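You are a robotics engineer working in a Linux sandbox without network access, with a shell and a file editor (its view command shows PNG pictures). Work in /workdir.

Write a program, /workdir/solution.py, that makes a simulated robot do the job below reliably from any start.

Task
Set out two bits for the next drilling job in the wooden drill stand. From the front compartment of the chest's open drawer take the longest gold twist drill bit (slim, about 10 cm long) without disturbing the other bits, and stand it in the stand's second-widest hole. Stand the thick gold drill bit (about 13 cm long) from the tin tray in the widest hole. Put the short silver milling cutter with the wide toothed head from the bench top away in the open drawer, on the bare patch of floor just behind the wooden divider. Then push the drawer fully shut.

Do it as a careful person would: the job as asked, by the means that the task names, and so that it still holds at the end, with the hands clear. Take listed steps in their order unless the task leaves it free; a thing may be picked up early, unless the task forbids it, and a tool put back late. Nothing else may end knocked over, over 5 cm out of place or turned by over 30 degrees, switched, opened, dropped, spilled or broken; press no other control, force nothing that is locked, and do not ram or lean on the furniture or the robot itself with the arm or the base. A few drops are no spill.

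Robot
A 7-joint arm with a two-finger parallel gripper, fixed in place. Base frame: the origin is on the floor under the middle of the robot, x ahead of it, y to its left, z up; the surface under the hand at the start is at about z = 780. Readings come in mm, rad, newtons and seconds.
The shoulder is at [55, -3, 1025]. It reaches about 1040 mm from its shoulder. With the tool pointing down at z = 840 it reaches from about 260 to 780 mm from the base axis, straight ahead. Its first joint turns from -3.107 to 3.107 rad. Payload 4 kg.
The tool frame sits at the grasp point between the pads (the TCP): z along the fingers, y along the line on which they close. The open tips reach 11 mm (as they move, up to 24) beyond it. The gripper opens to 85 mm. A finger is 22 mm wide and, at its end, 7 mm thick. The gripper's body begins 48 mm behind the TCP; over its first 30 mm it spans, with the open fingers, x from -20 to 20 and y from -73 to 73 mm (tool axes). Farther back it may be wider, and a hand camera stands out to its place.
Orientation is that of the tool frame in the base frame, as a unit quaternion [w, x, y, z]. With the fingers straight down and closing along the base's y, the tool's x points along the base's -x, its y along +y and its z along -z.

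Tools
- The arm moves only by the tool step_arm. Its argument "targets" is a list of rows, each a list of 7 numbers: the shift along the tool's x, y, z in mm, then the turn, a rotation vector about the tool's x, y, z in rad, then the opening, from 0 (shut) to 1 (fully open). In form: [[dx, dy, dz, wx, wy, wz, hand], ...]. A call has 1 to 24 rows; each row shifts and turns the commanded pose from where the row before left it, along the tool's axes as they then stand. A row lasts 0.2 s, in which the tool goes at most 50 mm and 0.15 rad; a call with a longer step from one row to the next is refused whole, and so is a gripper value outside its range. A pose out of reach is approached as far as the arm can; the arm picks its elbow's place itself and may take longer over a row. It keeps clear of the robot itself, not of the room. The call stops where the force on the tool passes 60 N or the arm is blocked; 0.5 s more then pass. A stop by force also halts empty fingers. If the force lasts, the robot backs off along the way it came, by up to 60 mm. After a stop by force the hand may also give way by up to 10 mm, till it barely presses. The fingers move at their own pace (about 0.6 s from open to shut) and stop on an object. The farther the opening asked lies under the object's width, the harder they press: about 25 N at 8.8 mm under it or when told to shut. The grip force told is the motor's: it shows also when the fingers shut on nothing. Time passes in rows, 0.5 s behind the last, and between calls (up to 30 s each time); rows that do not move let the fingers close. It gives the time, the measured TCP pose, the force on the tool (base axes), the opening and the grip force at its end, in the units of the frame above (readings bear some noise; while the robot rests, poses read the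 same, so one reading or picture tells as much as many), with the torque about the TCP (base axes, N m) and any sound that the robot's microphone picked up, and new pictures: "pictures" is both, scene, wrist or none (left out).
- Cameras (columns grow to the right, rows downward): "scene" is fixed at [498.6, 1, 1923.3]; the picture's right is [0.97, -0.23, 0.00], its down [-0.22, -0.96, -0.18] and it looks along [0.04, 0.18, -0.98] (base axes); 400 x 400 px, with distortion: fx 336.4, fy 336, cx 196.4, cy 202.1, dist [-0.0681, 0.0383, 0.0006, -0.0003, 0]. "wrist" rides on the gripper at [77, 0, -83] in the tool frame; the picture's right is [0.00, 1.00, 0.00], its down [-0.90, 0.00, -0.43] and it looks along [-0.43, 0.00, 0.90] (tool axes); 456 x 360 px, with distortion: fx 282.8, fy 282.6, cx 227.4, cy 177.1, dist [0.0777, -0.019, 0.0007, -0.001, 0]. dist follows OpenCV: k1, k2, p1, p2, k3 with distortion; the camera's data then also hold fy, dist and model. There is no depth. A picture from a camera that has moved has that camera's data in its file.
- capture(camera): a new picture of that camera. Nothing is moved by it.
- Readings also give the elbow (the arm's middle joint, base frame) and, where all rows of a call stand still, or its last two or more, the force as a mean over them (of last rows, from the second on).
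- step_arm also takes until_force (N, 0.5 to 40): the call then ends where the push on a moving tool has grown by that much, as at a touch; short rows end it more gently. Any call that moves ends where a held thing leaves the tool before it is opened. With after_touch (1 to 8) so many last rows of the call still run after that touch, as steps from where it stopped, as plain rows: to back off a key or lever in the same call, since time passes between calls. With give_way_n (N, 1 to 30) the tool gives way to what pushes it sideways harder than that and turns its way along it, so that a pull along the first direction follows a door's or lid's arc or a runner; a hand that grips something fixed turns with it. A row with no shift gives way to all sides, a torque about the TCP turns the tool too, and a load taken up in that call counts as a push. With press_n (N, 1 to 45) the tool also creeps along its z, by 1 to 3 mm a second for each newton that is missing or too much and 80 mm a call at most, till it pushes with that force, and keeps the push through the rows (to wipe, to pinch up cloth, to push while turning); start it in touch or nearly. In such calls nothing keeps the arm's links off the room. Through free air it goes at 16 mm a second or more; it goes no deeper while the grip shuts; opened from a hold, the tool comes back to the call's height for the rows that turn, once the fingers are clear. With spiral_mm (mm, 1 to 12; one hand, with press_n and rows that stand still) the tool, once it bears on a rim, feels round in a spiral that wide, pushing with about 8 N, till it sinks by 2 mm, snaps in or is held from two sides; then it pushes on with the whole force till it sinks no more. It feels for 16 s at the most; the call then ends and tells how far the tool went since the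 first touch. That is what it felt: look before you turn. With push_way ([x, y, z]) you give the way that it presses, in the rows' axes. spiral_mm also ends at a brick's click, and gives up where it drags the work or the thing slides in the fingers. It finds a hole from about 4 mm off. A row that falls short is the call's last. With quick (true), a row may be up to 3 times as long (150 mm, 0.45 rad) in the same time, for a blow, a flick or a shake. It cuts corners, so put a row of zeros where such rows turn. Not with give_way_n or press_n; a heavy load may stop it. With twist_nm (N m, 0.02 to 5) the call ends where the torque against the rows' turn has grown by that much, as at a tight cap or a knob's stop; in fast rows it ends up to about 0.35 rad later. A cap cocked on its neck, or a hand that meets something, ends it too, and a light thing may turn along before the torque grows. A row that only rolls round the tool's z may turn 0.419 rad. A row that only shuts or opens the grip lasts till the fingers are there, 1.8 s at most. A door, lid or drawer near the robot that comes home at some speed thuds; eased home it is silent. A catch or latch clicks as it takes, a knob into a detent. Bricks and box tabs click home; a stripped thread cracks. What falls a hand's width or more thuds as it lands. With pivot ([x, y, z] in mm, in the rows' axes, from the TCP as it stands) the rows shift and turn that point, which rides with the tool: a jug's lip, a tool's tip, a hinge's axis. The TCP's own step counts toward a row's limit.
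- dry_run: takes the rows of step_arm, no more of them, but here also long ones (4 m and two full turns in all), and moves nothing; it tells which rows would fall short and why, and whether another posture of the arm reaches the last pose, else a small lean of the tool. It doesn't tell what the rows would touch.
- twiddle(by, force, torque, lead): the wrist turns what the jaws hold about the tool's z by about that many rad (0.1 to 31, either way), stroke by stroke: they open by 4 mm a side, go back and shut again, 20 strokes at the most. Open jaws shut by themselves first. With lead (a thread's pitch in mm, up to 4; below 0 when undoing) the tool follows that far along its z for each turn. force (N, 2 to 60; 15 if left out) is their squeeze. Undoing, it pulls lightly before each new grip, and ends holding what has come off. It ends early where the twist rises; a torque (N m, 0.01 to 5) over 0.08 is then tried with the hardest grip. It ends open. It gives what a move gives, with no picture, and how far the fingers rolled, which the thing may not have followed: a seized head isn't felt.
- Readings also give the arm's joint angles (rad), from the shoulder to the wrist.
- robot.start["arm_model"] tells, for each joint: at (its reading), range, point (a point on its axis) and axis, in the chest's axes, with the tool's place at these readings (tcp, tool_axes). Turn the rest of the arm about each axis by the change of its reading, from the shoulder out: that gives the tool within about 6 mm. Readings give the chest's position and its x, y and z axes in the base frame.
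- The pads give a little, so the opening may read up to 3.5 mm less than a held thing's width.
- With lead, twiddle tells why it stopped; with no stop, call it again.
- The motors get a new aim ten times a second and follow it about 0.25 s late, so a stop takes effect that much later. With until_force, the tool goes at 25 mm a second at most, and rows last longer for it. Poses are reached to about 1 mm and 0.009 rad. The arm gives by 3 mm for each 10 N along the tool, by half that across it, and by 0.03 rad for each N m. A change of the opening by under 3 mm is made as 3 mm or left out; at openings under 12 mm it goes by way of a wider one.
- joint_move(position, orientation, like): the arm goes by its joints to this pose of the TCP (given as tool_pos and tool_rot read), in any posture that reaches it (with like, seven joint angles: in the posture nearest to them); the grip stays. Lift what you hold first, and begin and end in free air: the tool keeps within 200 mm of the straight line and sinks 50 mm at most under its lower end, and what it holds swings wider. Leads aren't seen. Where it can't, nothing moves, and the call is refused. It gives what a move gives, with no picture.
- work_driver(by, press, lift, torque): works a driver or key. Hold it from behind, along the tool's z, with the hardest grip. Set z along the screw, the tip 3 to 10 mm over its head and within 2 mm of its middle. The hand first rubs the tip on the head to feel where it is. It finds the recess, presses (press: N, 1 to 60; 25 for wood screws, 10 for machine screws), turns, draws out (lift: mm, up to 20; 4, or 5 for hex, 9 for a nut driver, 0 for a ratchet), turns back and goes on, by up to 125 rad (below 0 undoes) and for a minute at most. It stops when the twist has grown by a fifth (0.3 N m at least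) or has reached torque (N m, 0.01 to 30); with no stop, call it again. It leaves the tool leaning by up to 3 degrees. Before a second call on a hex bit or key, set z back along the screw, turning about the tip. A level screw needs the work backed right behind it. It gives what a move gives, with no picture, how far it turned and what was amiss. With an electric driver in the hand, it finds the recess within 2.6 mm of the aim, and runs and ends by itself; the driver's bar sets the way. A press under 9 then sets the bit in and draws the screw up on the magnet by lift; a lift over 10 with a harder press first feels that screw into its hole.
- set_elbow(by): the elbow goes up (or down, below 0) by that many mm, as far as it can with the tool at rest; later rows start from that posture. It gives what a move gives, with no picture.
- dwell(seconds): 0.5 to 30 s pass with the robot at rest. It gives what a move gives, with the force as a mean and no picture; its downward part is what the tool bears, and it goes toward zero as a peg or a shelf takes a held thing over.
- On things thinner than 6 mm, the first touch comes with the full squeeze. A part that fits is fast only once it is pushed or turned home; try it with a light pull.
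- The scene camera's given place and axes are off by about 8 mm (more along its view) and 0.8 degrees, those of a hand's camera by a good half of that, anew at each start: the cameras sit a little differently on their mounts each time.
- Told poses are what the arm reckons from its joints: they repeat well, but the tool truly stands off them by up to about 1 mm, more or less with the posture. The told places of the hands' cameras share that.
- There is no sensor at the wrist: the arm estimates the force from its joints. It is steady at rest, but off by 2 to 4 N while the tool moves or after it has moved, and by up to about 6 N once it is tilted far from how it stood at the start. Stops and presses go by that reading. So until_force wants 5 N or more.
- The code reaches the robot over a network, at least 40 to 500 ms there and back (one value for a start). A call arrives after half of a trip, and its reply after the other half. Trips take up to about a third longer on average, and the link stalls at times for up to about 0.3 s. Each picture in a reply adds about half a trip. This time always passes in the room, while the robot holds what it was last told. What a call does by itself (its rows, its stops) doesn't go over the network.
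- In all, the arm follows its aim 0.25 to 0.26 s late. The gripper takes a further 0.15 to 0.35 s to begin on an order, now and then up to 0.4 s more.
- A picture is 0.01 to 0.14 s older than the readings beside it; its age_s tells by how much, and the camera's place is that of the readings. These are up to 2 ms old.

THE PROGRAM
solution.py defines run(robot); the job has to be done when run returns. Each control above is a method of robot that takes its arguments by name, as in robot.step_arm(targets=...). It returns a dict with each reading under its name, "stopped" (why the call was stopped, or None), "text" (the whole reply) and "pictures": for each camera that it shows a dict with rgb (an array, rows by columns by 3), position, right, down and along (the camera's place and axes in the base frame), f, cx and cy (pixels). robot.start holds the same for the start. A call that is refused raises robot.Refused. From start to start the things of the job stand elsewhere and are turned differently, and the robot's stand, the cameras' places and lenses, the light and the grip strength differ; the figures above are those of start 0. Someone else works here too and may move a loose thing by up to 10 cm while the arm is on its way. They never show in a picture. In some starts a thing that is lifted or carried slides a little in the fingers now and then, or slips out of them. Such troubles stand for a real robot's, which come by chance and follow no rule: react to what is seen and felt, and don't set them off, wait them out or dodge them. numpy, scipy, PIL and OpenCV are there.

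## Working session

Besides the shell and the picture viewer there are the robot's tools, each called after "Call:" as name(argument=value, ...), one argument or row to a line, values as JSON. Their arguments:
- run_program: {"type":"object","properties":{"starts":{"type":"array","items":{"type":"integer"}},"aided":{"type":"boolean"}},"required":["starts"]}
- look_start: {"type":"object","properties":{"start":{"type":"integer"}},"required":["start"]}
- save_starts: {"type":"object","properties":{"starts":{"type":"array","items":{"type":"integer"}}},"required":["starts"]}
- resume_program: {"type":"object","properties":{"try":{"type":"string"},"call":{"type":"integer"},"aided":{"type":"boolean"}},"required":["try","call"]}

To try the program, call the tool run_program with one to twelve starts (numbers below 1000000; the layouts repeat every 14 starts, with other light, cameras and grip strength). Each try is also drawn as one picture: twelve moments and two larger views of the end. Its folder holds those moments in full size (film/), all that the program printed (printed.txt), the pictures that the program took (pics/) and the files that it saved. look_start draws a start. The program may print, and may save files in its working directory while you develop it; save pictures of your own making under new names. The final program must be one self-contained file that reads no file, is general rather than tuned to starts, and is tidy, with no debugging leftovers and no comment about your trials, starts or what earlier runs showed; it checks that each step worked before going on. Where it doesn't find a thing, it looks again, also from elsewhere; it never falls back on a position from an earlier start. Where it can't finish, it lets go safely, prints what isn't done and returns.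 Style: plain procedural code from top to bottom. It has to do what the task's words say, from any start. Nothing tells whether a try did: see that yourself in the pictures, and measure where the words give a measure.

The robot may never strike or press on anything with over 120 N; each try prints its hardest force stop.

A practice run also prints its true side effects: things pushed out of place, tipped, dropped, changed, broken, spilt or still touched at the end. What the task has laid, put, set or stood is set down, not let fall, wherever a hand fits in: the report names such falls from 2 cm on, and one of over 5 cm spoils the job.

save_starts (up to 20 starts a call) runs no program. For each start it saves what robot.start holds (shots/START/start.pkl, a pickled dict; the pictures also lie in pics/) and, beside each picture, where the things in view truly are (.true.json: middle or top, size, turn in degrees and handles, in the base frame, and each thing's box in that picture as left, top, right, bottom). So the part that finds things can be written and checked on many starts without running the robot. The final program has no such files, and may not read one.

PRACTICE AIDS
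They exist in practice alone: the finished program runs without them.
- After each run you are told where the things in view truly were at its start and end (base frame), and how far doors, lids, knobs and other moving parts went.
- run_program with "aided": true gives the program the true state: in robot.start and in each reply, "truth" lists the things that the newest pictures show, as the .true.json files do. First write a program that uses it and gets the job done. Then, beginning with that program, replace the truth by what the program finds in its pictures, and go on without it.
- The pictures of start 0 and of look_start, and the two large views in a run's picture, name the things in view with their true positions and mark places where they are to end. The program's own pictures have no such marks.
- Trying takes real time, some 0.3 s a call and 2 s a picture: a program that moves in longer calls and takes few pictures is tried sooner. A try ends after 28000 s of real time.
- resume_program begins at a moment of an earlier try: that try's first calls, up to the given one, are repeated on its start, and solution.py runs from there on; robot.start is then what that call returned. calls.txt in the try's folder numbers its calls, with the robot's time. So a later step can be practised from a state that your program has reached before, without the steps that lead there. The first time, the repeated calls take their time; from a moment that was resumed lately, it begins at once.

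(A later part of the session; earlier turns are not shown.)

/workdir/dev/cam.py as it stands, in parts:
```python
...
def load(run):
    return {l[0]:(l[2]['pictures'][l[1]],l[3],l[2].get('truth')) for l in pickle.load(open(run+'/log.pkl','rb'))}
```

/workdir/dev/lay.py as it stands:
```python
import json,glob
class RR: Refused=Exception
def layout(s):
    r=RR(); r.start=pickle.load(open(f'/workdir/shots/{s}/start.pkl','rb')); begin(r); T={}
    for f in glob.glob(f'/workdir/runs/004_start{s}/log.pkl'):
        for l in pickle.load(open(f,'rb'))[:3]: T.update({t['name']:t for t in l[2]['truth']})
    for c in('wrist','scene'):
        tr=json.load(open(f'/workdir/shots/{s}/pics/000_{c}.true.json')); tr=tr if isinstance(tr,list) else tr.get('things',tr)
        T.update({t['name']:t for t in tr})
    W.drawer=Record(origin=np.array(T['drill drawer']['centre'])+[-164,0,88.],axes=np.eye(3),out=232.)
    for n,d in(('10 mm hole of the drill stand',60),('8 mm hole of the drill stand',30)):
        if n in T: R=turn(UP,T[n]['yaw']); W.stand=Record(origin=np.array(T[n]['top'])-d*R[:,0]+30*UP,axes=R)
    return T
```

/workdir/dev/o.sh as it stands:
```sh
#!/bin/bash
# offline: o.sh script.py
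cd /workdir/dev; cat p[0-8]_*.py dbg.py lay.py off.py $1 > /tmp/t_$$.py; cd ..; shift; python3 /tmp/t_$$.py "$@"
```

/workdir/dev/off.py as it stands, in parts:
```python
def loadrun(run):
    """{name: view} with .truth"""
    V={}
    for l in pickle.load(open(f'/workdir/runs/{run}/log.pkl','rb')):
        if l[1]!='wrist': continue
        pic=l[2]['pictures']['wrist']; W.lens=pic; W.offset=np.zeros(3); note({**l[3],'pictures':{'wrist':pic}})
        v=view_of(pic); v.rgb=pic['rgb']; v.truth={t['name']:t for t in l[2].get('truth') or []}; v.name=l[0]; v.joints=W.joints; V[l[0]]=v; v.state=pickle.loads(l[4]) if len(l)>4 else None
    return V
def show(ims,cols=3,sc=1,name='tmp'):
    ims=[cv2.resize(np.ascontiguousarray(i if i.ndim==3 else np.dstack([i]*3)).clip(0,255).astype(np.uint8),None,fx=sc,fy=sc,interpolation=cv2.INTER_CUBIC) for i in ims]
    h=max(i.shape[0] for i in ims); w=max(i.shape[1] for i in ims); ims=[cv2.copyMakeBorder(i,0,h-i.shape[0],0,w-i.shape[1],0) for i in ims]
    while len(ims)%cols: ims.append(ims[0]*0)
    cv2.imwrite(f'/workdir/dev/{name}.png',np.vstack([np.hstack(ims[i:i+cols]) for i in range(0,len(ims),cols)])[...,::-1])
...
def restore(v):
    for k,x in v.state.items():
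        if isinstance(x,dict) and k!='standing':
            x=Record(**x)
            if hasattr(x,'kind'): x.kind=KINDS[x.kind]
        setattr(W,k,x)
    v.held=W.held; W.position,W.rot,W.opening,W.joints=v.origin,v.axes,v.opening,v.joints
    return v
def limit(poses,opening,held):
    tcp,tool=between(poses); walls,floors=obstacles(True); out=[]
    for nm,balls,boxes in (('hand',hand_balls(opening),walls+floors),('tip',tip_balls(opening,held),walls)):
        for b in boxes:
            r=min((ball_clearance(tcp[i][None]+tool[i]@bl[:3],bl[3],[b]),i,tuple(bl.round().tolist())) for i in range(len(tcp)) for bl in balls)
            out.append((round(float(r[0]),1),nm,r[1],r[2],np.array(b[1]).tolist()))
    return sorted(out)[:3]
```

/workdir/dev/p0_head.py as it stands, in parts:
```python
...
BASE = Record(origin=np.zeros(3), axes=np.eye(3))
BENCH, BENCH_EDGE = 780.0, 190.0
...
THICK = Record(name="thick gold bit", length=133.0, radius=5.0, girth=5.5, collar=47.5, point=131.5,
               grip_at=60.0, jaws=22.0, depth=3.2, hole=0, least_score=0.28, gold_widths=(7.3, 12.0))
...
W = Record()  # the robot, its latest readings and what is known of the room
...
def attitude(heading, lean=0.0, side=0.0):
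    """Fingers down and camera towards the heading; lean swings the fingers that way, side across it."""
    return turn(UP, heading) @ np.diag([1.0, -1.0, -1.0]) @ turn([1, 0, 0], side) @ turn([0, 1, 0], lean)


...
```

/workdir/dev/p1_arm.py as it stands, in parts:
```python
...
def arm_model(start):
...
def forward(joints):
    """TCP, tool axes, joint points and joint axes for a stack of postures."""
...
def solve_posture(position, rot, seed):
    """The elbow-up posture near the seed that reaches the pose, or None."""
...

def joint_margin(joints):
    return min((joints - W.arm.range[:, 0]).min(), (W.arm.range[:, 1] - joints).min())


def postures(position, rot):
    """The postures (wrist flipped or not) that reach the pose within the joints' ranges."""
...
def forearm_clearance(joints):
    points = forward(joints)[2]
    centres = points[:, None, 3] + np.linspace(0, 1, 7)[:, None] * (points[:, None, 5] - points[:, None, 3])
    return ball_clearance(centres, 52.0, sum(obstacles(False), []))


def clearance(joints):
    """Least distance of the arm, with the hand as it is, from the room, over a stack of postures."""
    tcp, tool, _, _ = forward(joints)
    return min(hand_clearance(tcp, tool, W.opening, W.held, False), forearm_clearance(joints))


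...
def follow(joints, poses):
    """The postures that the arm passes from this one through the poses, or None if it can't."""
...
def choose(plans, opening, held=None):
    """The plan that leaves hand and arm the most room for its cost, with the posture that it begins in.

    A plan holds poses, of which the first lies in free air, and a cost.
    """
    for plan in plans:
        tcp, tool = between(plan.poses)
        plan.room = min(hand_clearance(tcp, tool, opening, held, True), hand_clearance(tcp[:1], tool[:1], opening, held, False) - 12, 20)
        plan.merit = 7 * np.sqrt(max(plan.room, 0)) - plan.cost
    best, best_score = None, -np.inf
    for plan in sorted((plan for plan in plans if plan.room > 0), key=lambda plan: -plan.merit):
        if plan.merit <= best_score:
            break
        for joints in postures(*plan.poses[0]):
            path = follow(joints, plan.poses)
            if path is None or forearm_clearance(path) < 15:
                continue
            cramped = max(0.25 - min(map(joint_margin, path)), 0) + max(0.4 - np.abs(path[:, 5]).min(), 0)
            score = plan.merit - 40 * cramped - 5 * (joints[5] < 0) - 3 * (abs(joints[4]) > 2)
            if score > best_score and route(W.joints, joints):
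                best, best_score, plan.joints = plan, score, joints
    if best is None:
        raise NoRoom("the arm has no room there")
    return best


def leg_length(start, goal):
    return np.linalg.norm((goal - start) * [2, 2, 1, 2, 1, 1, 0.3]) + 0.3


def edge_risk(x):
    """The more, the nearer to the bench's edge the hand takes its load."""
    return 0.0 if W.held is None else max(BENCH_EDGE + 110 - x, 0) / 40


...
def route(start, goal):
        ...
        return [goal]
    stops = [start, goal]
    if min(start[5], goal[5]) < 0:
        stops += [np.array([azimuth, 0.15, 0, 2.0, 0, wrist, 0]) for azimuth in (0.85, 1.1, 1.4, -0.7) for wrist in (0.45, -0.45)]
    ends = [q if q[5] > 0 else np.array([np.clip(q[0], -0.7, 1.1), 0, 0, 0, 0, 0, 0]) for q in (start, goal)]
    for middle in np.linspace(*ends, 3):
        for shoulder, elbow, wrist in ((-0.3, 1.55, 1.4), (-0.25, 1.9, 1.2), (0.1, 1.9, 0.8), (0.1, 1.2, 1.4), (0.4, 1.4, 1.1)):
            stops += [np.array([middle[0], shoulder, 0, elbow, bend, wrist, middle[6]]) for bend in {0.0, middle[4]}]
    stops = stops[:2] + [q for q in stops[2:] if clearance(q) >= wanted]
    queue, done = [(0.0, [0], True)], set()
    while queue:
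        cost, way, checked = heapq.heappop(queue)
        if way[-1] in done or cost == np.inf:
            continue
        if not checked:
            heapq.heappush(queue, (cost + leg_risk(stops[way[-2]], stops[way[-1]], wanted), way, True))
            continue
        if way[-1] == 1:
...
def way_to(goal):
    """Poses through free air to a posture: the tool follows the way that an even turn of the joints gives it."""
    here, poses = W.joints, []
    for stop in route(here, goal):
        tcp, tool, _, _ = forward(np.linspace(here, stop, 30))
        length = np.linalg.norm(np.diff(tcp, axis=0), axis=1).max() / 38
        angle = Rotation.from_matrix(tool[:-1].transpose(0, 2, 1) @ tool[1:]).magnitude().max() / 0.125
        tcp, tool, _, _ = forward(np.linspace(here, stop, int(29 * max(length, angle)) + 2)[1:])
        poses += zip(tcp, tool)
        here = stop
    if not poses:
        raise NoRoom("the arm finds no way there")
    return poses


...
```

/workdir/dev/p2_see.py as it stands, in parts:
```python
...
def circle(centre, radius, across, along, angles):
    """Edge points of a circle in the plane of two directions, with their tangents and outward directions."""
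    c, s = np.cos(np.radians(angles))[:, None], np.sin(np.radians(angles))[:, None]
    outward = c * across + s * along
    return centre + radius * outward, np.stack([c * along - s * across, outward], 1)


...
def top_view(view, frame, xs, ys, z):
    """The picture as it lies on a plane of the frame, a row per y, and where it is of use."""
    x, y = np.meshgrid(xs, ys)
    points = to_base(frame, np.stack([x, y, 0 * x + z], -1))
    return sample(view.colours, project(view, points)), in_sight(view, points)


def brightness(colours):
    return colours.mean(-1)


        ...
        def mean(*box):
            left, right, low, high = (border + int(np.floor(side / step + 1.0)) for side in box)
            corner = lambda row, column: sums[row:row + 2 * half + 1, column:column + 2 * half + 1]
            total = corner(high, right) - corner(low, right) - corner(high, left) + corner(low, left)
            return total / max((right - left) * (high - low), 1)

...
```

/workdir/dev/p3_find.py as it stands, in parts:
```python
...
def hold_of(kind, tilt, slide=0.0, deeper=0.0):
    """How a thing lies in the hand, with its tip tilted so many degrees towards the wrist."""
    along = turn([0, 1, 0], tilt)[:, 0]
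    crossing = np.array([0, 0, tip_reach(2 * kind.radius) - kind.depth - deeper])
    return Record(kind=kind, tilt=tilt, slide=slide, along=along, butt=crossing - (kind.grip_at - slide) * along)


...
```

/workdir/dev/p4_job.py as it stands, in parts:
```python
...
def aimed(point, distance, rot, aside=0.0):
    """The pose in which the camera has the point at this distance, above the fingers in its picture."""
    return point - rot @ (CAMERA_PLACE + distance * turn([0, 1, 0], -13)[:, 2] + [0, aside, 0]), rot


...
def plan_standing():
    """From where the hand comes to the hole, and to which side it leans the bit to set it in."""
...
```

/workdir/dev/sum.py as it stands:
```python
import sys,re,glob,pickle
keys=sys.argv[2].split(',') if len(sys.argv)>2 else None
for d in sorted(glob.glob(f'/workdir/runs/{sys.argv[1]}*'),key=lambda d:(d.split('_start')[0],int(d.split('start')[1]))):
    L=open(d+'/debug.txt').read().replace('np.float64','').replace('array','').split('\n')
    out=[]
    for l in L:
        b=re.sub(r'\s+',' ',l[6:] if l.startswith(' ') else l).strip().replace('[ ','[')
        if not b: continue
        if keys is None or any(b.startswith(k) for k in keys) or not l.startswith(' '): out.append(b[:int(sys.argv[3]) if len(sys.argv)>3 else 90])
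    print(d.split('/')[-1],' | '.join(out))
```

```bash
cd /workdir; for s in 202 206; do grep -n "" runs/032_start$s/debug.txt | sed -n '/thick/,$p' | cut -c1-200; done; python3 dev/sum.py 032 hold,grip,touched,REPLAN,STOP,SOUND 70
```

```text
28:  110 recognise thick gold bit 0.43 [ 587.82 -202.47  787.  ]
29:  110    gold 9.25 80.0
30:  110    shank [(0.43, 0.15), (0.39, 1.23)]
31:  112 plan {'about': 0, 'lean': -10, 'side': 0, 'shift': array([0., 0., 0.]), 'unlean': 12, 'cost': np.float64(0.36)} 20 [-0.27  0.6   0.    1.25  0.03  1.27 -1.21]
32:  126 recognise thick gold bit 0.76 [ 590.07 -204.75  787.  ]
33:  126    gold 8.25 84.0
34:  126    shank [(0.76, 0.53), (0.75, 2.19)]
35:  134 fit 2 [ 1.27  0.13  1.95 -0.26 -0.21  4.5 ] 0.86
36:  138 last look 0.7 [-4.2   0.    0.02] 0.0
37:  138 fit 1 [-0.06 -0.23 -0.   -0.02 -0.    4.6 ] 0.66
38:  142 touched [ 0.54  0.03 -0.26]
39:  145 grip [-0.26  0.03  0.14] 9.9
40:Trying again: the arm has no room there.
41:Trying again: the arm has no room there.
42:Trying again: the arm has no room there.
43:Trying again: the arm has no room there.
44:Trying again: the arm has no room there.
45:Trying again: the arm has no room there.
46:Trying again: the arm has no room there.
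47:Trying again: the arm has no room there.
48:Trying again: the arm has no room there.
49:  193 lay {'about': 0, 'lean': np.float64(-10.20507634367697), 'side': 0, 'shift': array([0., 0., 0.]), 'unlean': 0, 'cost': np.float64(0.0)} 20 [-0.38  0.68  0.    1.12 -0.16  1.43 -1.06] -84.28
50:  201 laid [-0.26 -0.09  0.26]
51:Stopped because no try with the thick gold bit worked. Not done: stand the thick bit, put the cutter away, shut the drawer.
28:  109 recognise thick gold bit 0.43 [ 590.27 -252.83  787.  ]
29:  109    gold 9.0 79.0
30:  109    shank [(0.43, 0.19), (0.39, 1.46)]
31:  111 plan {'about': 0, 'lean': -10, 'side': 0, 'shift': array([0., 0., 0.]), 'unlean': 12, 'cost': np.float64(0.36)} 20 [-0.36  0.65  0.    1.17  0.03  1.31 -1.12]
32:  128 recognise thick gold bit 0.77 [ 584.84 -210.66  787.  ]
33:  128    gold 8.25 84.0
34:  128    shank [(0.77, 2.31), (0.75, 0.23)]
35:  134 fit 2 [ 2.08 -0.1   1.32 -0.27 -0.58  4.56] 0.86
36:  138 last look 0.63 [-4.8   0.    0.05] 0.0
37:  138 fit 1 [-1.19 -0.11  0.   -0.07 -0.    4.55] 0.64
38:  141 touched [ 0.24 -0.03  0.06]
39:  143 grip [ 0.34 -0.13  1.26] 10.1
40:Trying again: the arm has no room there.
41:Trying again: the arm has no room there.
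42:Trying again: the arm has no room there.
43:Trying again: the arm has no room there.
44:Trying again: the arm has no room there.
45:Trying again: the arm has no room there.
46:Trying again: the arm has no room there.
47:Trying again: the arm has no room there.
48:Trying again: the arm has no room there.
49:  189 lay {'about': 0, 'lean': np.float64(-10.580348255016972), 'side': 0, 'shift': array([0., 0., 0.]), 'unlean': 0, 'cost': np.float64(0.0)} 20 [-0.47  0.74  0.    1.01 -0.16  1.49 -0.98] -84.34
50:  195 laid [ 0.32 -0.02  1.4 ]
51:Stopped because no try with the thick gold bit worked. Not done: stand the thick bit, put the cutter away, shut the drawer.
032_start200 grip [-0.06 0.09 0.82] 6.8 | hold [276.5 156.5] [11.48 1.24 0.02] [-0.06 0.05 0.03 -0.12] 11.72 | hold [276.5 156.5 300.18] [11.44 1.28 0.03] [-0.06 -0.02 0. 0.04 0.02] | hold [276.5 156.59 300.18] [11.45 1.27 0.04] [-0.05 -0.05 0. 0.06 0.03 | touched [-0.14 0.07 0.19] | grip [0.36 0.57 0.69] 10.0 | hold [254.5 66.5] [10.68 1.26 -0.08] [0.18 -0.1 -0.11 0.16] 10.35 | hold [254.5 65.5 310.4] [9.55 1.14 -0.17] [0.37 -0.02 -0.01 -0.24 -0.0 | hold [254.5 66.31 310.4 ] [9.64 1.09 -0.1 ] [0.47 -0.28 -0.04 -0.14 0. | touched [-0.35 1.02 0.01] | grip [-0.35 0.82 0.81] 12.0 | Done.
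032_start201 grip [0.4 -0.23 0.76] 6.7 | hold [278.5 163.5] [12.32 2.02 0.06] [-0.2 0.14 0.09 -0.38] 13.1 | hold [278.5 163.5 301.73] [11.67 2.35 0.26] [0.11 -0.46 -0.06 0.38 0.1 | hold [278.5 163.77 301.73] [11.72 2.34 0.31] [0.13 -0.53 -0.07 0.44 0. | touched [0.18 0.24 0.92] | grip [0.38 0.24 2.02] 9.9 | hold [257.5 79.5] [11.42 1.63 -0.16] [0.39 -0.21 -0.23 0.42] 10.56 | hold [256.5 79.5 312.26] [9.63 1.1 -0.46] [1.51 -0.52 -0.09 -0.66 -0.0 | hold [256.5 79.07 312.26] [9.58 1.12 -0.5 ] [1.45 -0.38 -0.08 -0.72 -0 | touched [0.82 0.08 -3.75] | grip [0.52 -0.22 -3.25] 11.5 | Done.
032_start202 grip [-0.21 -0.08 0.8 ] 6.8 | hold [273.5 139.5] [12.09 2.71 0.11] [-0.29 0.19 0.15 -0.65] 13.46 | hold [273.5 139.5 298.41] [11.98 3.76 0.76] [-0.43 -0.95 -0.05 1.09 0. | hold [273.5 139.88 298.41] [12.05 3.74 0.82] [-0.39 -1.05 -0.07 1.17 0 | touched [0.54 0.03 -0.26] | grip [-0.26 0.03 0.14] 9.9 | Trying again: the arm has no room there. | Trying again: the arm has no room there. | Trying again: the arm has no room there. | Trying again: the arm has no room there. | Trying again: the arm has no room there. | Trying again: the arm has no room there. | Trying again: the arm has no room there. | Trying again: the arm has no room there. | Trying again: the arm has no room there. | Stopped because no try with the thick gold bit worked. Not done: stand
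032_start203 grip [0.04 0.12 0.36] 6.9 | hold [272.5 155.5] [13.28 0.87 0.03] [-0.09 0.06 0.04 -0.16] 13.6 | hold [273.5 155.5 295.5] [12.99 1.18 0.32] [-0.54 -0.29 0.03 0.46 0.19 | hold [273.5 155.62 295.5 ] [13.01 1.17 0.34] [-0.52 -0.32 0.03 0.49 0. | touched [-0.21 -0.52 1.24] | grip [0.09 -0.62 1.74] 9.9 | hold [251.5 64.5] [11.72 0.93 -0.1 ] [0.23 -0.12 -0.14 0.22] 11.28 | hold [251.5 5.5 307.06] [5.46 3.6 -3.02] [-4.42 21.89 0.5 -4.31 -10.24 | hold [251.5 64.26 307.06] [10.14 0.35 -0.37] [0.74 0.05 -0.02 -0.53 -0 | touched [0.11 -0.5 -1.73] | grip [-0.19 -0.8 -1.43] 12.0 | Done.
032_start204 grip [-0.04 0.37 0.75] 6.8 | hold [272.5 160.5] [17.99 2.48 -0.05] [0.16 -0.1 -0.07 0.34] 17.3 | hold [273.5 160.5 292.6] [17.93 1.33 -0.59] [-0.24 0.85 0.13 -0.84 -0. | hold [273.5 160.31 292.6 ] [17.9 1.35 -0.62] [-0.25 0.89 0.14 -0.88 -0 | touched [0.85 -0.12 -0.02] | grip [0.55 -0.02 0.98] 10.0 | hold [257.5 62.5] [11.52 0.67 -0.23] [0.49 -0.25 -0.33 0.54] 10.4 | hold [258.5 63.5 315.36] [9.92 0.01 -0.17] [0.8 -0.49 -0.07 -0.24 0.1  | hold [258.5 62. 315.36] [9.75 0.11 -0.3 ] [0.6 -0.01 -0.02 -0.42 -0.15 | touched [-0.24 -0.38 -1.7 ] | grip [0.06 -0.38 -0.5 ] 12.0 | Done.
032_start205 grip [-0.59 0.5 0.72] 6.7 | hold [284.5 164.5] [13.75 1.49 -0.11] [0.31 -0.2 -0.16 0.94] 11.63 | hold [284.5 166.5 304.71] [15.52 2.57 0.8 ] [-0.6 -0.78 -0.04 1.15 0.4 | hold [284.5 164.1 304.71] [15.09 2.73 0.45] [-0.82 -0.26 0.05 0.64 0.2 | touched [-0.7 -0.04 0.06] | grip [0.1 -0.74 0.46] 10.0 | hold [265.5 68.5] [11.64 0.48 -0.23] [0.47 -0.23 -0.33 0.56] 10.47 | hold [266.5 5.5 326.48] [3.93 2.97 -2.54] [-4.14 22.95 0.18 -3.64 -11. | hold [266.5 68.04 326.48] [8.08 -0.45 -0.43] [1.18 -0.4 -0.07 -0.61 -0 | touched [0.47 0.4 -2.97] | grip [0.47 0.1 -2.37] 11.8 | Done.
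032_start206 grip [0.66 0.58 0.55] 6.7 | hold [266.5 140.5] [11.43 0.7 -0.01] [0.05 -0.03 -0.02 0.08] 11.27 | hold [266.5 139.5 290.36] [11.86 1.43 0.21] [-0.58 -0.11 0.05 0.31 0.1 | hold [266.5 140.44 290.36] [12.03 1.37 0.35] [-0.5 -0.36 0.02 0.49 0.2 | touched [0.24 -0.03 0.06] | grip [0.34 -0.13 1.26] 10.1 | Trying again: the arm has no room there. | Trying again: the arm has no room there. | Trying again: the arm has no room there. | Trying again: the arm has no room there. | Trying again: the arm has no room there. | Trying again: the arm has no room there. | Trying again: the arm has no room there. | Trying again: the arm has no room there. | Trying again: the arm has no room there. | Stopped because no try with the thick gold bit worked. Not done: stand
032_start207 grip [0.07 0.02 0.51] 6.8 | hold [272.5 159.5] [17.73 1.01 -0.09] [0.27 -0.16 -0.13 0.65] 16.37 | hold [272.5 159.5 291.93] [18.24 0.09 -0.67] [-0. 0.89 0.11 -0.96 -0.3 | hold [272.5 159.18 291.93] [18.19 0.11 -0.72] [-0.03 0.96 0.12 -1.02 - | touched [0.06 -0.35 -0.74] | grip [-0.14 -0.15 0.16] 10.0 | hold [256.5 56.5] [10.79 0.27 -0.2 ] [0.42 -0.21 -0.29 0.41] 9.95 | hold [256.5 57.5 315.58] [9.51 0.83 0.55] [0.86 -2.37 -0.2 0.78 1.3 ]  | hold [256.5 56.07 315.58] [9.34 0.92 0.44] [0.67 -1.92 -0.15 0.62 1.05 | touched [0.17 0.02 -1.76] | grip [-0.43 -0.08 -0.86] 12.0 | Done.
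```

```bash
cd /workdir; cat > dev/t.py <<'E'
import time
W.arm=arm_model(pickle.load(open('/workdir/shots/0/start.pkl','rb')))
for run,q in (('032_start202',[-0.27,0.6,0.,1.25,0.03,1.27,-1.21]),('032_start206',[-0.36,0.65,0.,1.17,0.03,1.31,-1.12])):
    V=loadrun(run); print(list(V)[-6:])
    v=restore([v for n,v in V.items() if 'come_over' in n][-1]); print(W.joints); W.opening=10; W.held=hold_of(THICK,10.3)
    print('start clearance',clearance(W.joints[None]))
    _route=route
    def route(a,b):
        r=_route(a,b); print('route',b,clearance(b[None]).round(1),len(r)); return r
    try: p=plan_standing(); print(p.heading,p.lean,p.room,p.joints, forearm_clearance(follow(p.joints,p.poses)))
    except Failed as e: print(e)
    _choose=choose
    def choose(plans,*a):
        try: return _choose(plans,*a)
        finally: print([(p.heading,round(p.room)) for p in plans if p.room>-5 and p.lean>0]); globals()['PL']=plans
    try: plan_standing()
    except Failed as e: pass
    p=max(PL,key=lambda p:p.room); print(p.heading,limit(p.poses,13,None))
    choose=_choose; route=_route
E
dev/o.sh t.py | cut -c1-400
```

```text
['12_hover', '13_stand_bit', '14_come_over', '15_side_views', '16_side_views', '17_last_look']
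[ 0.01  0.63  0.52  1.28 -0.28  1.29 -0.98]
start clearance 65.69300791856266
route [ 1.67  0.83  0.    1.72 -1.9  -1.57  0.57] 46.8 6
route [ 1.67  0.83  0.    1.72  1.24  1.57 -2.57] 46.5 0
route [ 1.66  0.86  0.    1.62  1.19  1.63 -2.53] 46.5 0
route [ 1.69  0.79  0.    1.82  1.31  1.52 -2.63] 46.6 0
route [ 1.63  0.9   0.    1.52  1.14  1.7  -2.49] 46.5 0
route [ 1.61  0.94  0.    1.41  1.1   1.77 -2.45] 46.5 0
-10 -15.0 12.952772967025336 [ 1.67  0.83  0.    1.72 -1.9  -1.57  0.57] 65.0518566092386
route [ 1.67  0.83  0.    1.72 -1.9  -1.57  0.57] 46.8 6
route [ 1.67  0.83  0.    1.72  1.24  1.57 -2.57] 46.5 0
route [ 1.66  0.86  0.    1.62  1.19  1.63 -2.53] 46.5 0
route [ 1.69  0.79  0.    1.82  1.31  1.52 -2.63] 46.6 0
route [ 1.63  0.9   0.    1.52  1.14  1.7  -2.49] 46.5 0
route [ 1.61  0.94  0.    1.41  1.1   1.77 -2.45] 46.5 0
[(-110, -4), (-105, -4), (-100, -5), (-95, -4), (-90, -3), (-85, -1), (-80, 1), (-75, 4), (-70, 6), (-65, 8), (-60, 10), (-55, 10), (-50, 10), (-45, 10), (-40, 10), (-35, 10), (-30, 10), (-25, 11), (-20, 12), (-15, 12), (-10, 13), (-5, 12), (0, 11), (5, 11), (10, 10), (15, 10), (20, 10), (25, 10), (30, 10), (35, 10), (40, 10), (45, 10), (50, 11), (55, 11), (60, 12), (65, 12), (70, 11), (75, 9), (8
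-10 [(13.0, 'tip', 3, (-7.0, 10.0, 20.0, 4.0), [26.0, -4.0, 0.0]), (18.8, 'hand', 21, (-52.0, -10.0, -96.0, 9.0), [-2000, -2000, 0]), (19.3, 'tip', 21, (-7.0, -10.0, 20.0, 4.0), [-75.0, -25.0, -40.0])]
['12_hover', '13_stand_bit', '14_come_over', '15_side_views', '16_side_views', '17_last_look']
[-0.13  0.67  0.45  1.18 -0.25  1.33 -0.93]
start clearance 62.245904070505546
route [ 1.58  0.64  0.    2.37 -1.6  -1.39  0.13] 46.3 6
route [ 1.58  0.66  0.    2.28 -1.7  -1.41  0.2 ] 46.3 6
route [ 1.57  0.68  0.    2.19 -1.78 -1.44  0.27] 46.5 6
-10 -15.0 5.42923219261265 [ 1.57  0.68  0.    2.19 -1.78 -1.44  0.27] 65.11426245607697
route [ 1.58  0.64  0.    2.37 -1.6  -1.39  0.13] 46.3 6
route [ 1.58  0.66  0.    2.28 -1.7  -1.41  0.2 ] 46.3 6
route [ 1.57  0.68  0.    2.19 -1.78 -1.44  0.27] 46.5 6
[(-10, -5), (-5, -4), (0, -5), (5, -4), (10, -4), (15, -1), (20, 1), (25, 3), (30, 5), (35, 8), (40, 9), (45, 10), (50, 10), (55, 10), (60, 10), (65, 10), (70, 10), (75, 11), (80, 11), (85, 12), (90, 0)]
85 [(12.3, 'tip', 3, (-7.0, -10.0, 20.0, 4.0), [26.0, -4.0, 0.0]), (18.8, 'hand', 21, (-52.0, -10.0, -96.0, 9.0), [-2000, -2000, 0]), (19.3, 'tip', 21, (-7.0, -10.0, 20.0, 4.0), [-75.0, -25.0, -40.0])]
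```

```bash
cd /workdir; cat > dev/t.py <<'E'
import time
W.arm=arm_model(pickle.load(open('/workdir/shots/0/start.pkl','rb')))
for run,q in (('032_start202',[-0.27,0.6,0.,1.25,0.03,1.27,-1.21]),('032_start206',[-0.36,0.65,0.,1.17,0.03,1.31,-1.12])):
    V=loadrun(run)
    v=restore([v for n,v in V.items() if 'come_over' in n][-1]); print(W.joints); W.opening=10; W.held=hold_of(THICK,10.3)
    _route=route
    def route(a,b):
        r=_route(a,b); print('route',b,clearance(b[None]).round(1),len(r)); return r
    poses=[aimed(W.stand.origin, 320, attitude(-10 + veer, lean), aside) for lean in (40, 30, 50, 20) for veer in (0, -20, 20) for aside in (-100, 100)]
    plans = [Record(poses=[pose], cost=0.3 * i + 4 * edge_risk(pose[0][0])) for i, pose in enumerate(poses)]
    try: print(choose(plans,W.opening,W.held).joints)
    except Failed as e: print(e)
    print([(round(p.room),len(postures(*p.poses[0]))) for p in plans])
    route=_route
E
dev/o.sh t.py | cut -c1-400; grep -h "" runs/032_start202/calls.txt | tail -22 | tr '\n' ' '
```

```text
[ 0.01  0.63  0.52  1.28 -0.28  1.29 -0.98]
route [ 1.46  1.05  0.    0.53  0.65  1.82 -1.9 ] 132.1 0
route [ 1.35  0.93  0.    0.61  0.51  1.75 -1.82] 160.9 0
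route [ 1.43  0.66  0.    1.14  0.53  1.39 -1.72] 156.8 0
route [ 1.29  0.02  0.    2.09  0.62  0.88 -1.48] 115.3 0
route [ 1.56  0.72  0.    1.21  0.7   1.4  -1.93] 132.2 0
route [ 1.56  0.06  0.    2.26  0.93  0.91 -2.01] 132.1 0
route [ 1.28  0.65  0.    1.03  0.35  1.43 -1.5 ] 157.3 0
route [ 1.54  1.21  0.    0.39  0.8   1.92 -1.93] 99.9 0
route [ 1.22  0.86  0.    0.63  0.35  1.71 -1.71] 164.2 0
route [ 1.45  0.22  0.    1.86  0.57  1.16 -1.88] 153.4 0
route [ 1.22  0.18  0.    1.76  0.38  1.16 -1.54] 113.9 0
route [ 1.05  0.08  0.    1.88  0.32  0.98 -1.03] 79.6 0
route [ 1.65  0.32  0.    1.92  0.72  1.22 -2.2 ] 132.1 0
route [ 1.48  0.43  0.    1.54  0.57  1.09 -1.55] 152.6 0
route [ 1.31  0.47  0.    1.34  0.34  1.2  -1.24] 152.4 0
route [ 1.48  0.43  0.    1.54  0.48  1.42 -2.13] 152.9 0
route [ 1.64  0.47  0.    1.68  0.81  1.08 -1.9 ] 132.1 0
route [ 1.3   0.34  0.    1.55  0.35  1.36 -1.91] 148.5 0
route [ 1.62  0.57  0.    1.5   0.57  1.51 -2.31] 132.1 0
route [ 1.68  0.83  0.    1.23  0.83  1.46 -2.12] 99.9 0
route [ 1.82  0.23  0.    2.39  1.12  1.01 -2.52] 99.9 0
route [ 1.81  0.48  0.    1.95  0.82  1.29 -2.46] 100.0 0
route [ 1.79  0.56  0.    1.78  1.01  1.13 -2.22] 99.9 0
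route [ 1.72  0.73  0.    1.44  0.64  1.61 -2.43] 99.9 0
the arm has no room there
[(20, 1), (20, 1), (20, 1), (20, 1), (20, 1), (20, 1), (20, 1), (20, 1), (20, 1), (20, 1), (20, 1), (20, 1), (20, 1), (20, 1), (20, 1), (20, 1), (20, 1), (20, 1), (20, 1), (20, 1), (20, 1), (20, 1), (20, 1), (20, 1)]
[-0.13  0.67  0.45  1.18 -0.25  1.33 -0.93]
route [ 1.46  0.84  0.    0.99  0.63  1.63 -2.04] 132.1 0
route [ 1.34  0.73  0.    1.02  0.5   1.56 -1.91] 148.9 0
route [ 1.43  0.51  0.    1.41  0.55  1.29 -1.78] 159.3 0
route [ 1.24 -0.13  0.    2.23  0.61  0.87 -1.42] 120.7 0
route [ 1.58  0.58  0.    1.47  0.71  1.32 -2.02] 132.1 0
route [ 1.26  0.49  0.    1.3   0.36  1.31 -1.52] 156.9 0
route [ 1.59 -0.09  0.    2.41  0.91  0.94 -2.03] 132.1 0
route [ 1.2   0.66  0.    1.01  0.35  1.52 -1.75] 149.2 0
route [ 0.96 -0.05  0.    2.02  0.3   0.95 -0.93] 84.2 0
route [ 1.55  0.97  0.    0.92  0.75  1.72 -2.14] 99.9 0
route [ 1.45  0.08  0.    2.03  0.58  1.14 -1.9 ] 158.0 0
route [ 1.17  0.04  0.    1.92  0.38  1.13 -1.5 ] 119.0 0
route [ 1.7   0.19  0.    2.1   0.72  1.2  -2.26] 132.1 0
route [ 1.48  0.3   0.    1.74  0.6   1.04 -1.6 ] 160.9 0
route [ 1.29  0.33  0.    1.56  0.35  1.12 -1.25] 163.0 0
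route [ 1.48  0.3   0.    1.75  0.48  1.36 -2.17] 160.9 0
route [ 1.67  0.34  0.    1.88  0.84  1.04 -1.98] 132.1 0
route [ 1.28  0.2   0.    1.74  0.35  1.3  -1.91] 152.8 0
route [ 1.64  0.44  0.    1.72  0.57  1.44 -2.37] 132.1 0
route [ 1.7   0.7   0.    1.49  0.84  1.38 -2.23] 99.9 0
route [ 1.88  0.38  0.    2.13  0.79  1.26 -2.56] 99.9 0
route [ 1.84  0.46  0.    1.97  1.02  1.11 -2.34] 99.9 0
route [ 1.75  0.62  0.    1.67  0.62  1.53 -2.53] 99.9 0
the arm has no room there
[(20, 1), (20, 1), (20, 1), (20, 1), (20, 1), (20, 1), (20, 1), (20, 1), (20, 1), (20, 1), (20, 1), (20, 1), (20, 1), (20, 1), (20, 1), (20, 1), (20, 0), (20, 1), (20, 1), (20, 1), (20, 1), (20, 1), (20, 1), (20, 1)]
64 143.2 s step_arm 65 145.1 s step_arm 66 146.6 s step_arm 67 149.1 s step_arm 68 153.7 s step_arm 69 158.3 s step_arm 70 162.9 s step_arm 71 167.7 s step_arm 72 172.4 s step_arm 73 177.1 s step_arm 74 181.7 s step_arm 75 186.4 s step_arm 76 191.2 s step_arm 77 192.8 s step_arm 78 194.4 s step_arm 79 196.0 s set_elbow 80 198.7 s step_arm 81 201.3 s step_arm 82 202.4 s step_arm 83 204.3 s step_arm 84 205.8 s step_arm 85 208.3 s step_arm 
```

```bash
cd /workdir; cat > dev/t.py <<'E'
import time
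W.arm=arm_model(pickle.load(open('/workdir/shots/0/start.pkl','rb')))
V=loadrun('032_start202')
v=restore([v for n,v in V.items() if 'come_over' in n][-1]); print(W.joints); W.opening=10; W.held=hold_of(THICK,10.3)
start,goal=W.joints,np.array([1.43,0.66,0.,1.14,0.53,1.39,-1.72])
for middle in np.linspace(start,goal,3):
    for shoulder, elbow, wrist in ((-0.3, 1.55, 1.4), (-0.25, 1.9, 1.2), (0.1, 1.9, 0.8), (0.1, 1.2, 1.4), (0.4, 1.4, 1.1)):
        q=np.array([middle[0], shoulder, 0, elbow, 0, wrist, middle[6]])
        print(q,forward(q)[0][0].round(),clearance(q).round(), clearance(np.linspace(start,q,20)).round(), clearance(np.linspace(goal,q,20)).round())
E
dev/o.sh t.py | cut -c1-400
```

```text
[ 0.01  0.63  0.52  1.28 -0.28  1.29 -0.98]
[ 0.01 -0.3   0.    1.55  0.    1.4  -0.98] [ 380.    3. 1253.] 120.0 5.0 -5.0
[ 0.01 -0.25  0.    1.9   0.    1.2  -0.98] [ 358.    3. 1111.] 88.0 17.0 -30.0
[ 0.01  0.1   0.    1.9   0.    0.8  -0.98] [ 491.    4. 1021.] -31.0 -31.0 -64.0
[ 0.01  0.1   0.    1.2   0.    1.4  -0.98] [ 537.    4. 1248.] 60.0 -2.0 -31.0
[ 0.01  0.4   0.    1.4   0.    1.1  -0.98] [ 604.    5. 1040.] -30.0 -30.0 -80.0
[ 0.72 -0.3   0.    1.55  0.    1.4  -1.35] [ 300.  211. 1253.] 156.0 -61.0 79.0
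[ 0.72 -0.25  0.    1.9   0.    1.2  -1.35] [ 284.  197. 1111.] 93.0 -57.0 57.0
[ 0.72  0.1   0.    1.9   0.    0.8  -1.35] [ 384.  285. 1021.] 13.0 -95.0 13.0
[ 0.72  0.1   0.    1.2   0.    1.4  -1.35] [ 418.  315. 1248.] 97.0 -76.0 70.0
[ 0.72  0.4   0.    1.4   0.    1.1  -1.35] [ 469.  359. 1040.] -8.0 -93.0 -8.0
[ 1.43 -0.3   0.    1.55  0.    1.4  -1.72] [ 104.  317. 1253.] 312.0 -77.0 157.0
[ 1.43 -0.25  0.    1.9   0.    1.2  -1.72] [ 101.  295. 1111.] 267.0 -79.0 157.0
[ 1.43  0.1   0.    1.9   0.    0.8  -1.72] [ 119.  427. 1021.] 196.0 -103.0 157.0
[ 1.43  0.1   0.    1.2   0.    1.4  -1.72] [ 126.  472. 1248.] 337.0 -80.0 157.0
[ 1.43  0.4   0.    1.4   0.    1.1  -1.72] [ 135.  539. 1040.] 214.0 -105.0 157.0
```

```bash
cd /workdir; cat dev/lay.py | head -20; cat > dev/t24.py <<'E'
import time,glob
W.arm=arm_model(pickle.load(open('/workdir/shots/0/start.pkl','rb')))
rng=np.random.default_rng(0); bad=0; n=0; T=0; lens=[]; edge=[]
for run in sorted(glob.glob('/workdir/runs/032*'))+sorted(glob.glob('/workdir/runs/030*'))[:3]:
    V=list(loadrun(run.split('/')[-1]).values()); restore(V[-1]); W.standing={3:57,4:46,1:65}
    Q=[v.joints for v in V[3:]]
    for held in (None,hold_of(THICK,10)):
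        W.held=held; W.opening=10 if held else 26
        ok=[q for q in Q if clearance(q[None])>12]
        for _ in range(14):
            a,b=(ok[i] for i in rng.choice(len(ok),2,replace=False))
            tcp,tool,_,_=forward(b); b=solve_posture(tcp[0],tool[0],b)
            if b is None: continue
            W.joints=a; tcp,tool,_,_=forward(a); W.position,W.rot=tcp[0],tool[0]
            t=time.process_time(); a2=posture_now() if 'posture_now' in globals() else a; r=route(a2,b); T+=time.process_time()-t; n+=1
            if not r: bad+=1; print(run[-3:],held is not None,a,b,round(clearance(a[None])),round(clearance(b[None])))
            else:
                lens.append(sum(leg_length(x,y) for x,y in zip([a2]+r,r)))
                if held: edge.append(min(forward(np.linspace(x,y,10))[0][:,0].min() for x,y in zip([a2]+r,r)))
print(bad,n,T/n,np.mean(lens),np.percentile(edge,[5,25,50]))
E
dev/o.sh t24.py | tail -20 | cut -c1-200
```

```text
import json,glob
class RR: Refused=Exception
def layout(s):
    r=RR(); r.start=pickle.load(open(f'/workdir/shots/{s}/start.pkl','rb')); begin(r); T={}
    for f in glob.glob(f'/workdir/runs/004_start{s}/log.pkl'):
        for l in pickle.load(open(f,'rb'))[:3]: T.update({t['name']:t for t in l[2]['truth']})
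    for c in('wrist','scene'):
        tr=json.load(open(f'/workdir/shots/{s}/pics/000_{c}.true.json')); tr=tr if isinstance(tr,list) else tr.get('things',tr)
        T.update({t['name']:t for t in tr})
    W.drawer=Record(origin=np.array(T['drill drawer']['centre'])+[-164,0,88.],axes=np.eye(3),out=232.)
    for n,d in(('10 mm hole of the drill stand',60),('8 mm hole of the drill stand',30)):
        if n in T: R=turn(UP,T[n]['yaw']); W.stand=Record(origin=np.array(T[n]['top'])-d*R[:,0]+30*UP,axes=R)
    return T
200 False [0.64 0.45 0.11 2.15 0.27 0.42 0.48] [-0.3   0.78  0.    1.41 -0.2   1.01 -1.05] 14 17
202 True [ 0.01  0.63  0.52  1.28 -0.28  1.29 -0.98] [ 0.78  0.    0.    1.43  0.57  1.17 -0.87] 66 59
202 True [ 0.01  0.63  0.52  1.28 -0.28  1.29 -0.98] [ 0.39 -0.12  0.    1.59  0.31  1.   -0.47] 66 37
202 True [-0.01  0.75  0.5   1.03 -0.3   1.41 -1.03] [ 0.78  0.    0.    1.43  0.57  1.17 -0.87] 20 59
203 True [-0.1   0.76  0.3   0.98 -0.18  1.41 -1.12] [ 1.57  0.93  0.    2.17 -1.67 -1.39  0.04] 15 12
206 False [-0.3   0.87  0.32  1.25 -0.42  1.19 -0.76] [ 1.6   1.09  0.    1.72 -2.08 -1.52  0.29] 18 25
206 False [ 1.68  1.09  0.12  1.72 -2.14 -1.44  0.34] [ 0.31  0.7   0.    0.3  -0.09  1.99 -1.09] 25 33
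206 True [-0.14  0.78  0.43  0.97 -0.28  1.43 -0.97] [ 0.31  0.7   0.    0.3  -0.09  1.99 -1.09] 23 22
206 True [-0.14  0.78  0.43  0.97 -0.28  1.43 -0.97] [ 0.66 -0.08  0.    1.51  0.51  1.1  -0.75] 23 61
207 False [ 0.23  0.52  0.22  2.01 -0.55  0.58 -1.63] [ 0.2   0.35  0.    0.99 -0.05  1.62 -0.94] 15 20
207 False [-0.1   0.55  0.34  1.36 -0.15  1.24 -1.03] [ 0.07  0.51  0.    2.01 -0.36  0.53 -1.81] 115 15
207 True [ 0.07 -0.01 -0.25  1.49  0.25  0.97 -0.38] [ 1.41  0.94  0.    2.19 -1.41 -1.39  0.02] 37 13
207 True [ 1.56  0.94  0.19  2.18 -1.45 -1.24  0.01] [ 0.29  0.57  0.    0.59 -0.03  1.8  -1.03] 13 20
207 True [ 0.31  0.11  0.27  2.03 -0.27  0.93 -1.93] [ 1.42  0.94  0.    2.18 -1.43 -1.39  0.03] 59 13
101 True [-0.03  0.39  0.12  1.62 -0.01  1.13 -1.32] [ 1.53  0.95  0.    2.14 -1.28 -1.38  0.06] 113 15
101 True [-0.21  0.76  0.    1.46 -0.2   0.99 -1.14] [ 1.55  0.94  0.    2.15 -1.3  -1.38  0.05] 16 15
101 True [ 1.75  0.96  0.29  2.15 -1.31 -1.15 -0.01] [ 0.41  0.33  0.    1.02 -0.07  1.63 -1.15] 15 12
102 False [0.63 0.45 0.1  2.15 0.28 0.42 0.47] [-0.62 -0.25  0.    1.32 -0.34  1.55  0.53] 13 241
18 308 0.1113892345292208 3.80850611944527 [268.59 307.94 336.88]
```

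```bash
cd /workdir; python3 - <<'E'
p='dev/p1_arm.py'; s=open(p).read()
s=s.replace("""    stops = stops[:2] + [q for q in stops[2:] if clearance(q) >= wanted]
""","""    stops += [end + (swing, -rise, 0, fold, 0, 0, 0) for end in (start, goal) for swing in (-0.3, 0, 0.3)
              for rise, fold in ((0.1, 0.1), (0.35, 0), (0.35, 0.35), (0.7, 0.45))]
    stops = stops[:2] + [q for q in stops[2:] if joint_margin(q) > 0.06 and clearance(q) >= wanted]
""")
s=s.replace("""def joint_margin(joints):""","""def posture_now():
    \"\"\"The arm's posture as it would be with the elbow right up.\"\"\"
    joints = solve_posture(W.position, W.rot, W.joints)
    return W.joints if joints is None else joints


def joint_margin(joints):""")
s=s.replace("if score > best_score and route(W.joints, joints):","if score > best_score and route(posture_now(), joints):")
s=s.replace("here, poses = W.joints, []","here, poses = posture_now(), []")
open(p,'w').write(s)
E
dev/o.sh t24.py | tail -20 | cut -c1-200
```

```text
0 308 0.2650914057240257 3.815784614752402 [268.56 307.94 353.02]
```

```bash
cd /workdir; cat > dev/t.py <<'E'
import glob
ims=[]
for run in ['032_start200','032_start203','032_start204','032_start205','032_start207','030_start102','030_start105','031_start0']:
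    V=loadrun(run); v=restore([v for n,v in V.items() if 'low_view' in n][0])
    xs,ys=np.arange(200,600.,2),W.drawer.origin[1]+np.arange(-350,200.,2)
    colours,usable=top_view(v,BASE,xs,ys,BENCH)
    grey=brightness(colours); rough=gaussian_filter(np.abs(gaussian_filter(grey, 1) - gaussian_filter(grey, 4)), 1.5)
    bare=usable&(rough<0.04); room=2*distance_transform_edt(np.pad(bare,1))[1:-1,1:-1]
    r,c=np.unravel_index(room.argmax(),room.shape); print(run,room.max(),xs[c],ys[r]-W.drawer.origin[1],np.percentile(rough[usable],[50,90]))
    im=(np.exp(colours)-12).clip(0,255).astype(np.uint8); im[~bare]=(im[~bare]*0.5+[100,0,0]); im=np.ascontiguousarray(im); cv2.circle(im,(int(c),int(r)),int(room.max()/2),(0,255,0)); ims.append(im)
show(ims,4,1.3)
E
dev/o.sh t.py
```

```text
032_start200 81.6333265278342 390.0 115.99999999999997 [0.01 0.03]
032_start203 96.0 390.0 30.0 [0.01 0.04]
032_start204 100.43903623591775 416.0 70.0 [0.01 0.05]
032_start205 92.0869154657707 356.0 54.00000000000003 [0.01 0.04]
032_start207 96.82974749528164 426.0 44.0 [0.01 0.05]
030_start102 107.70329614269008 360.0 87.99999999999997 [0.01 0.03]
030_start105 96.02083107326243 386.0 30.0 [0.01 0.04]
031_start0 28.0 258.0 170.0 [0.02 0.12]
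```

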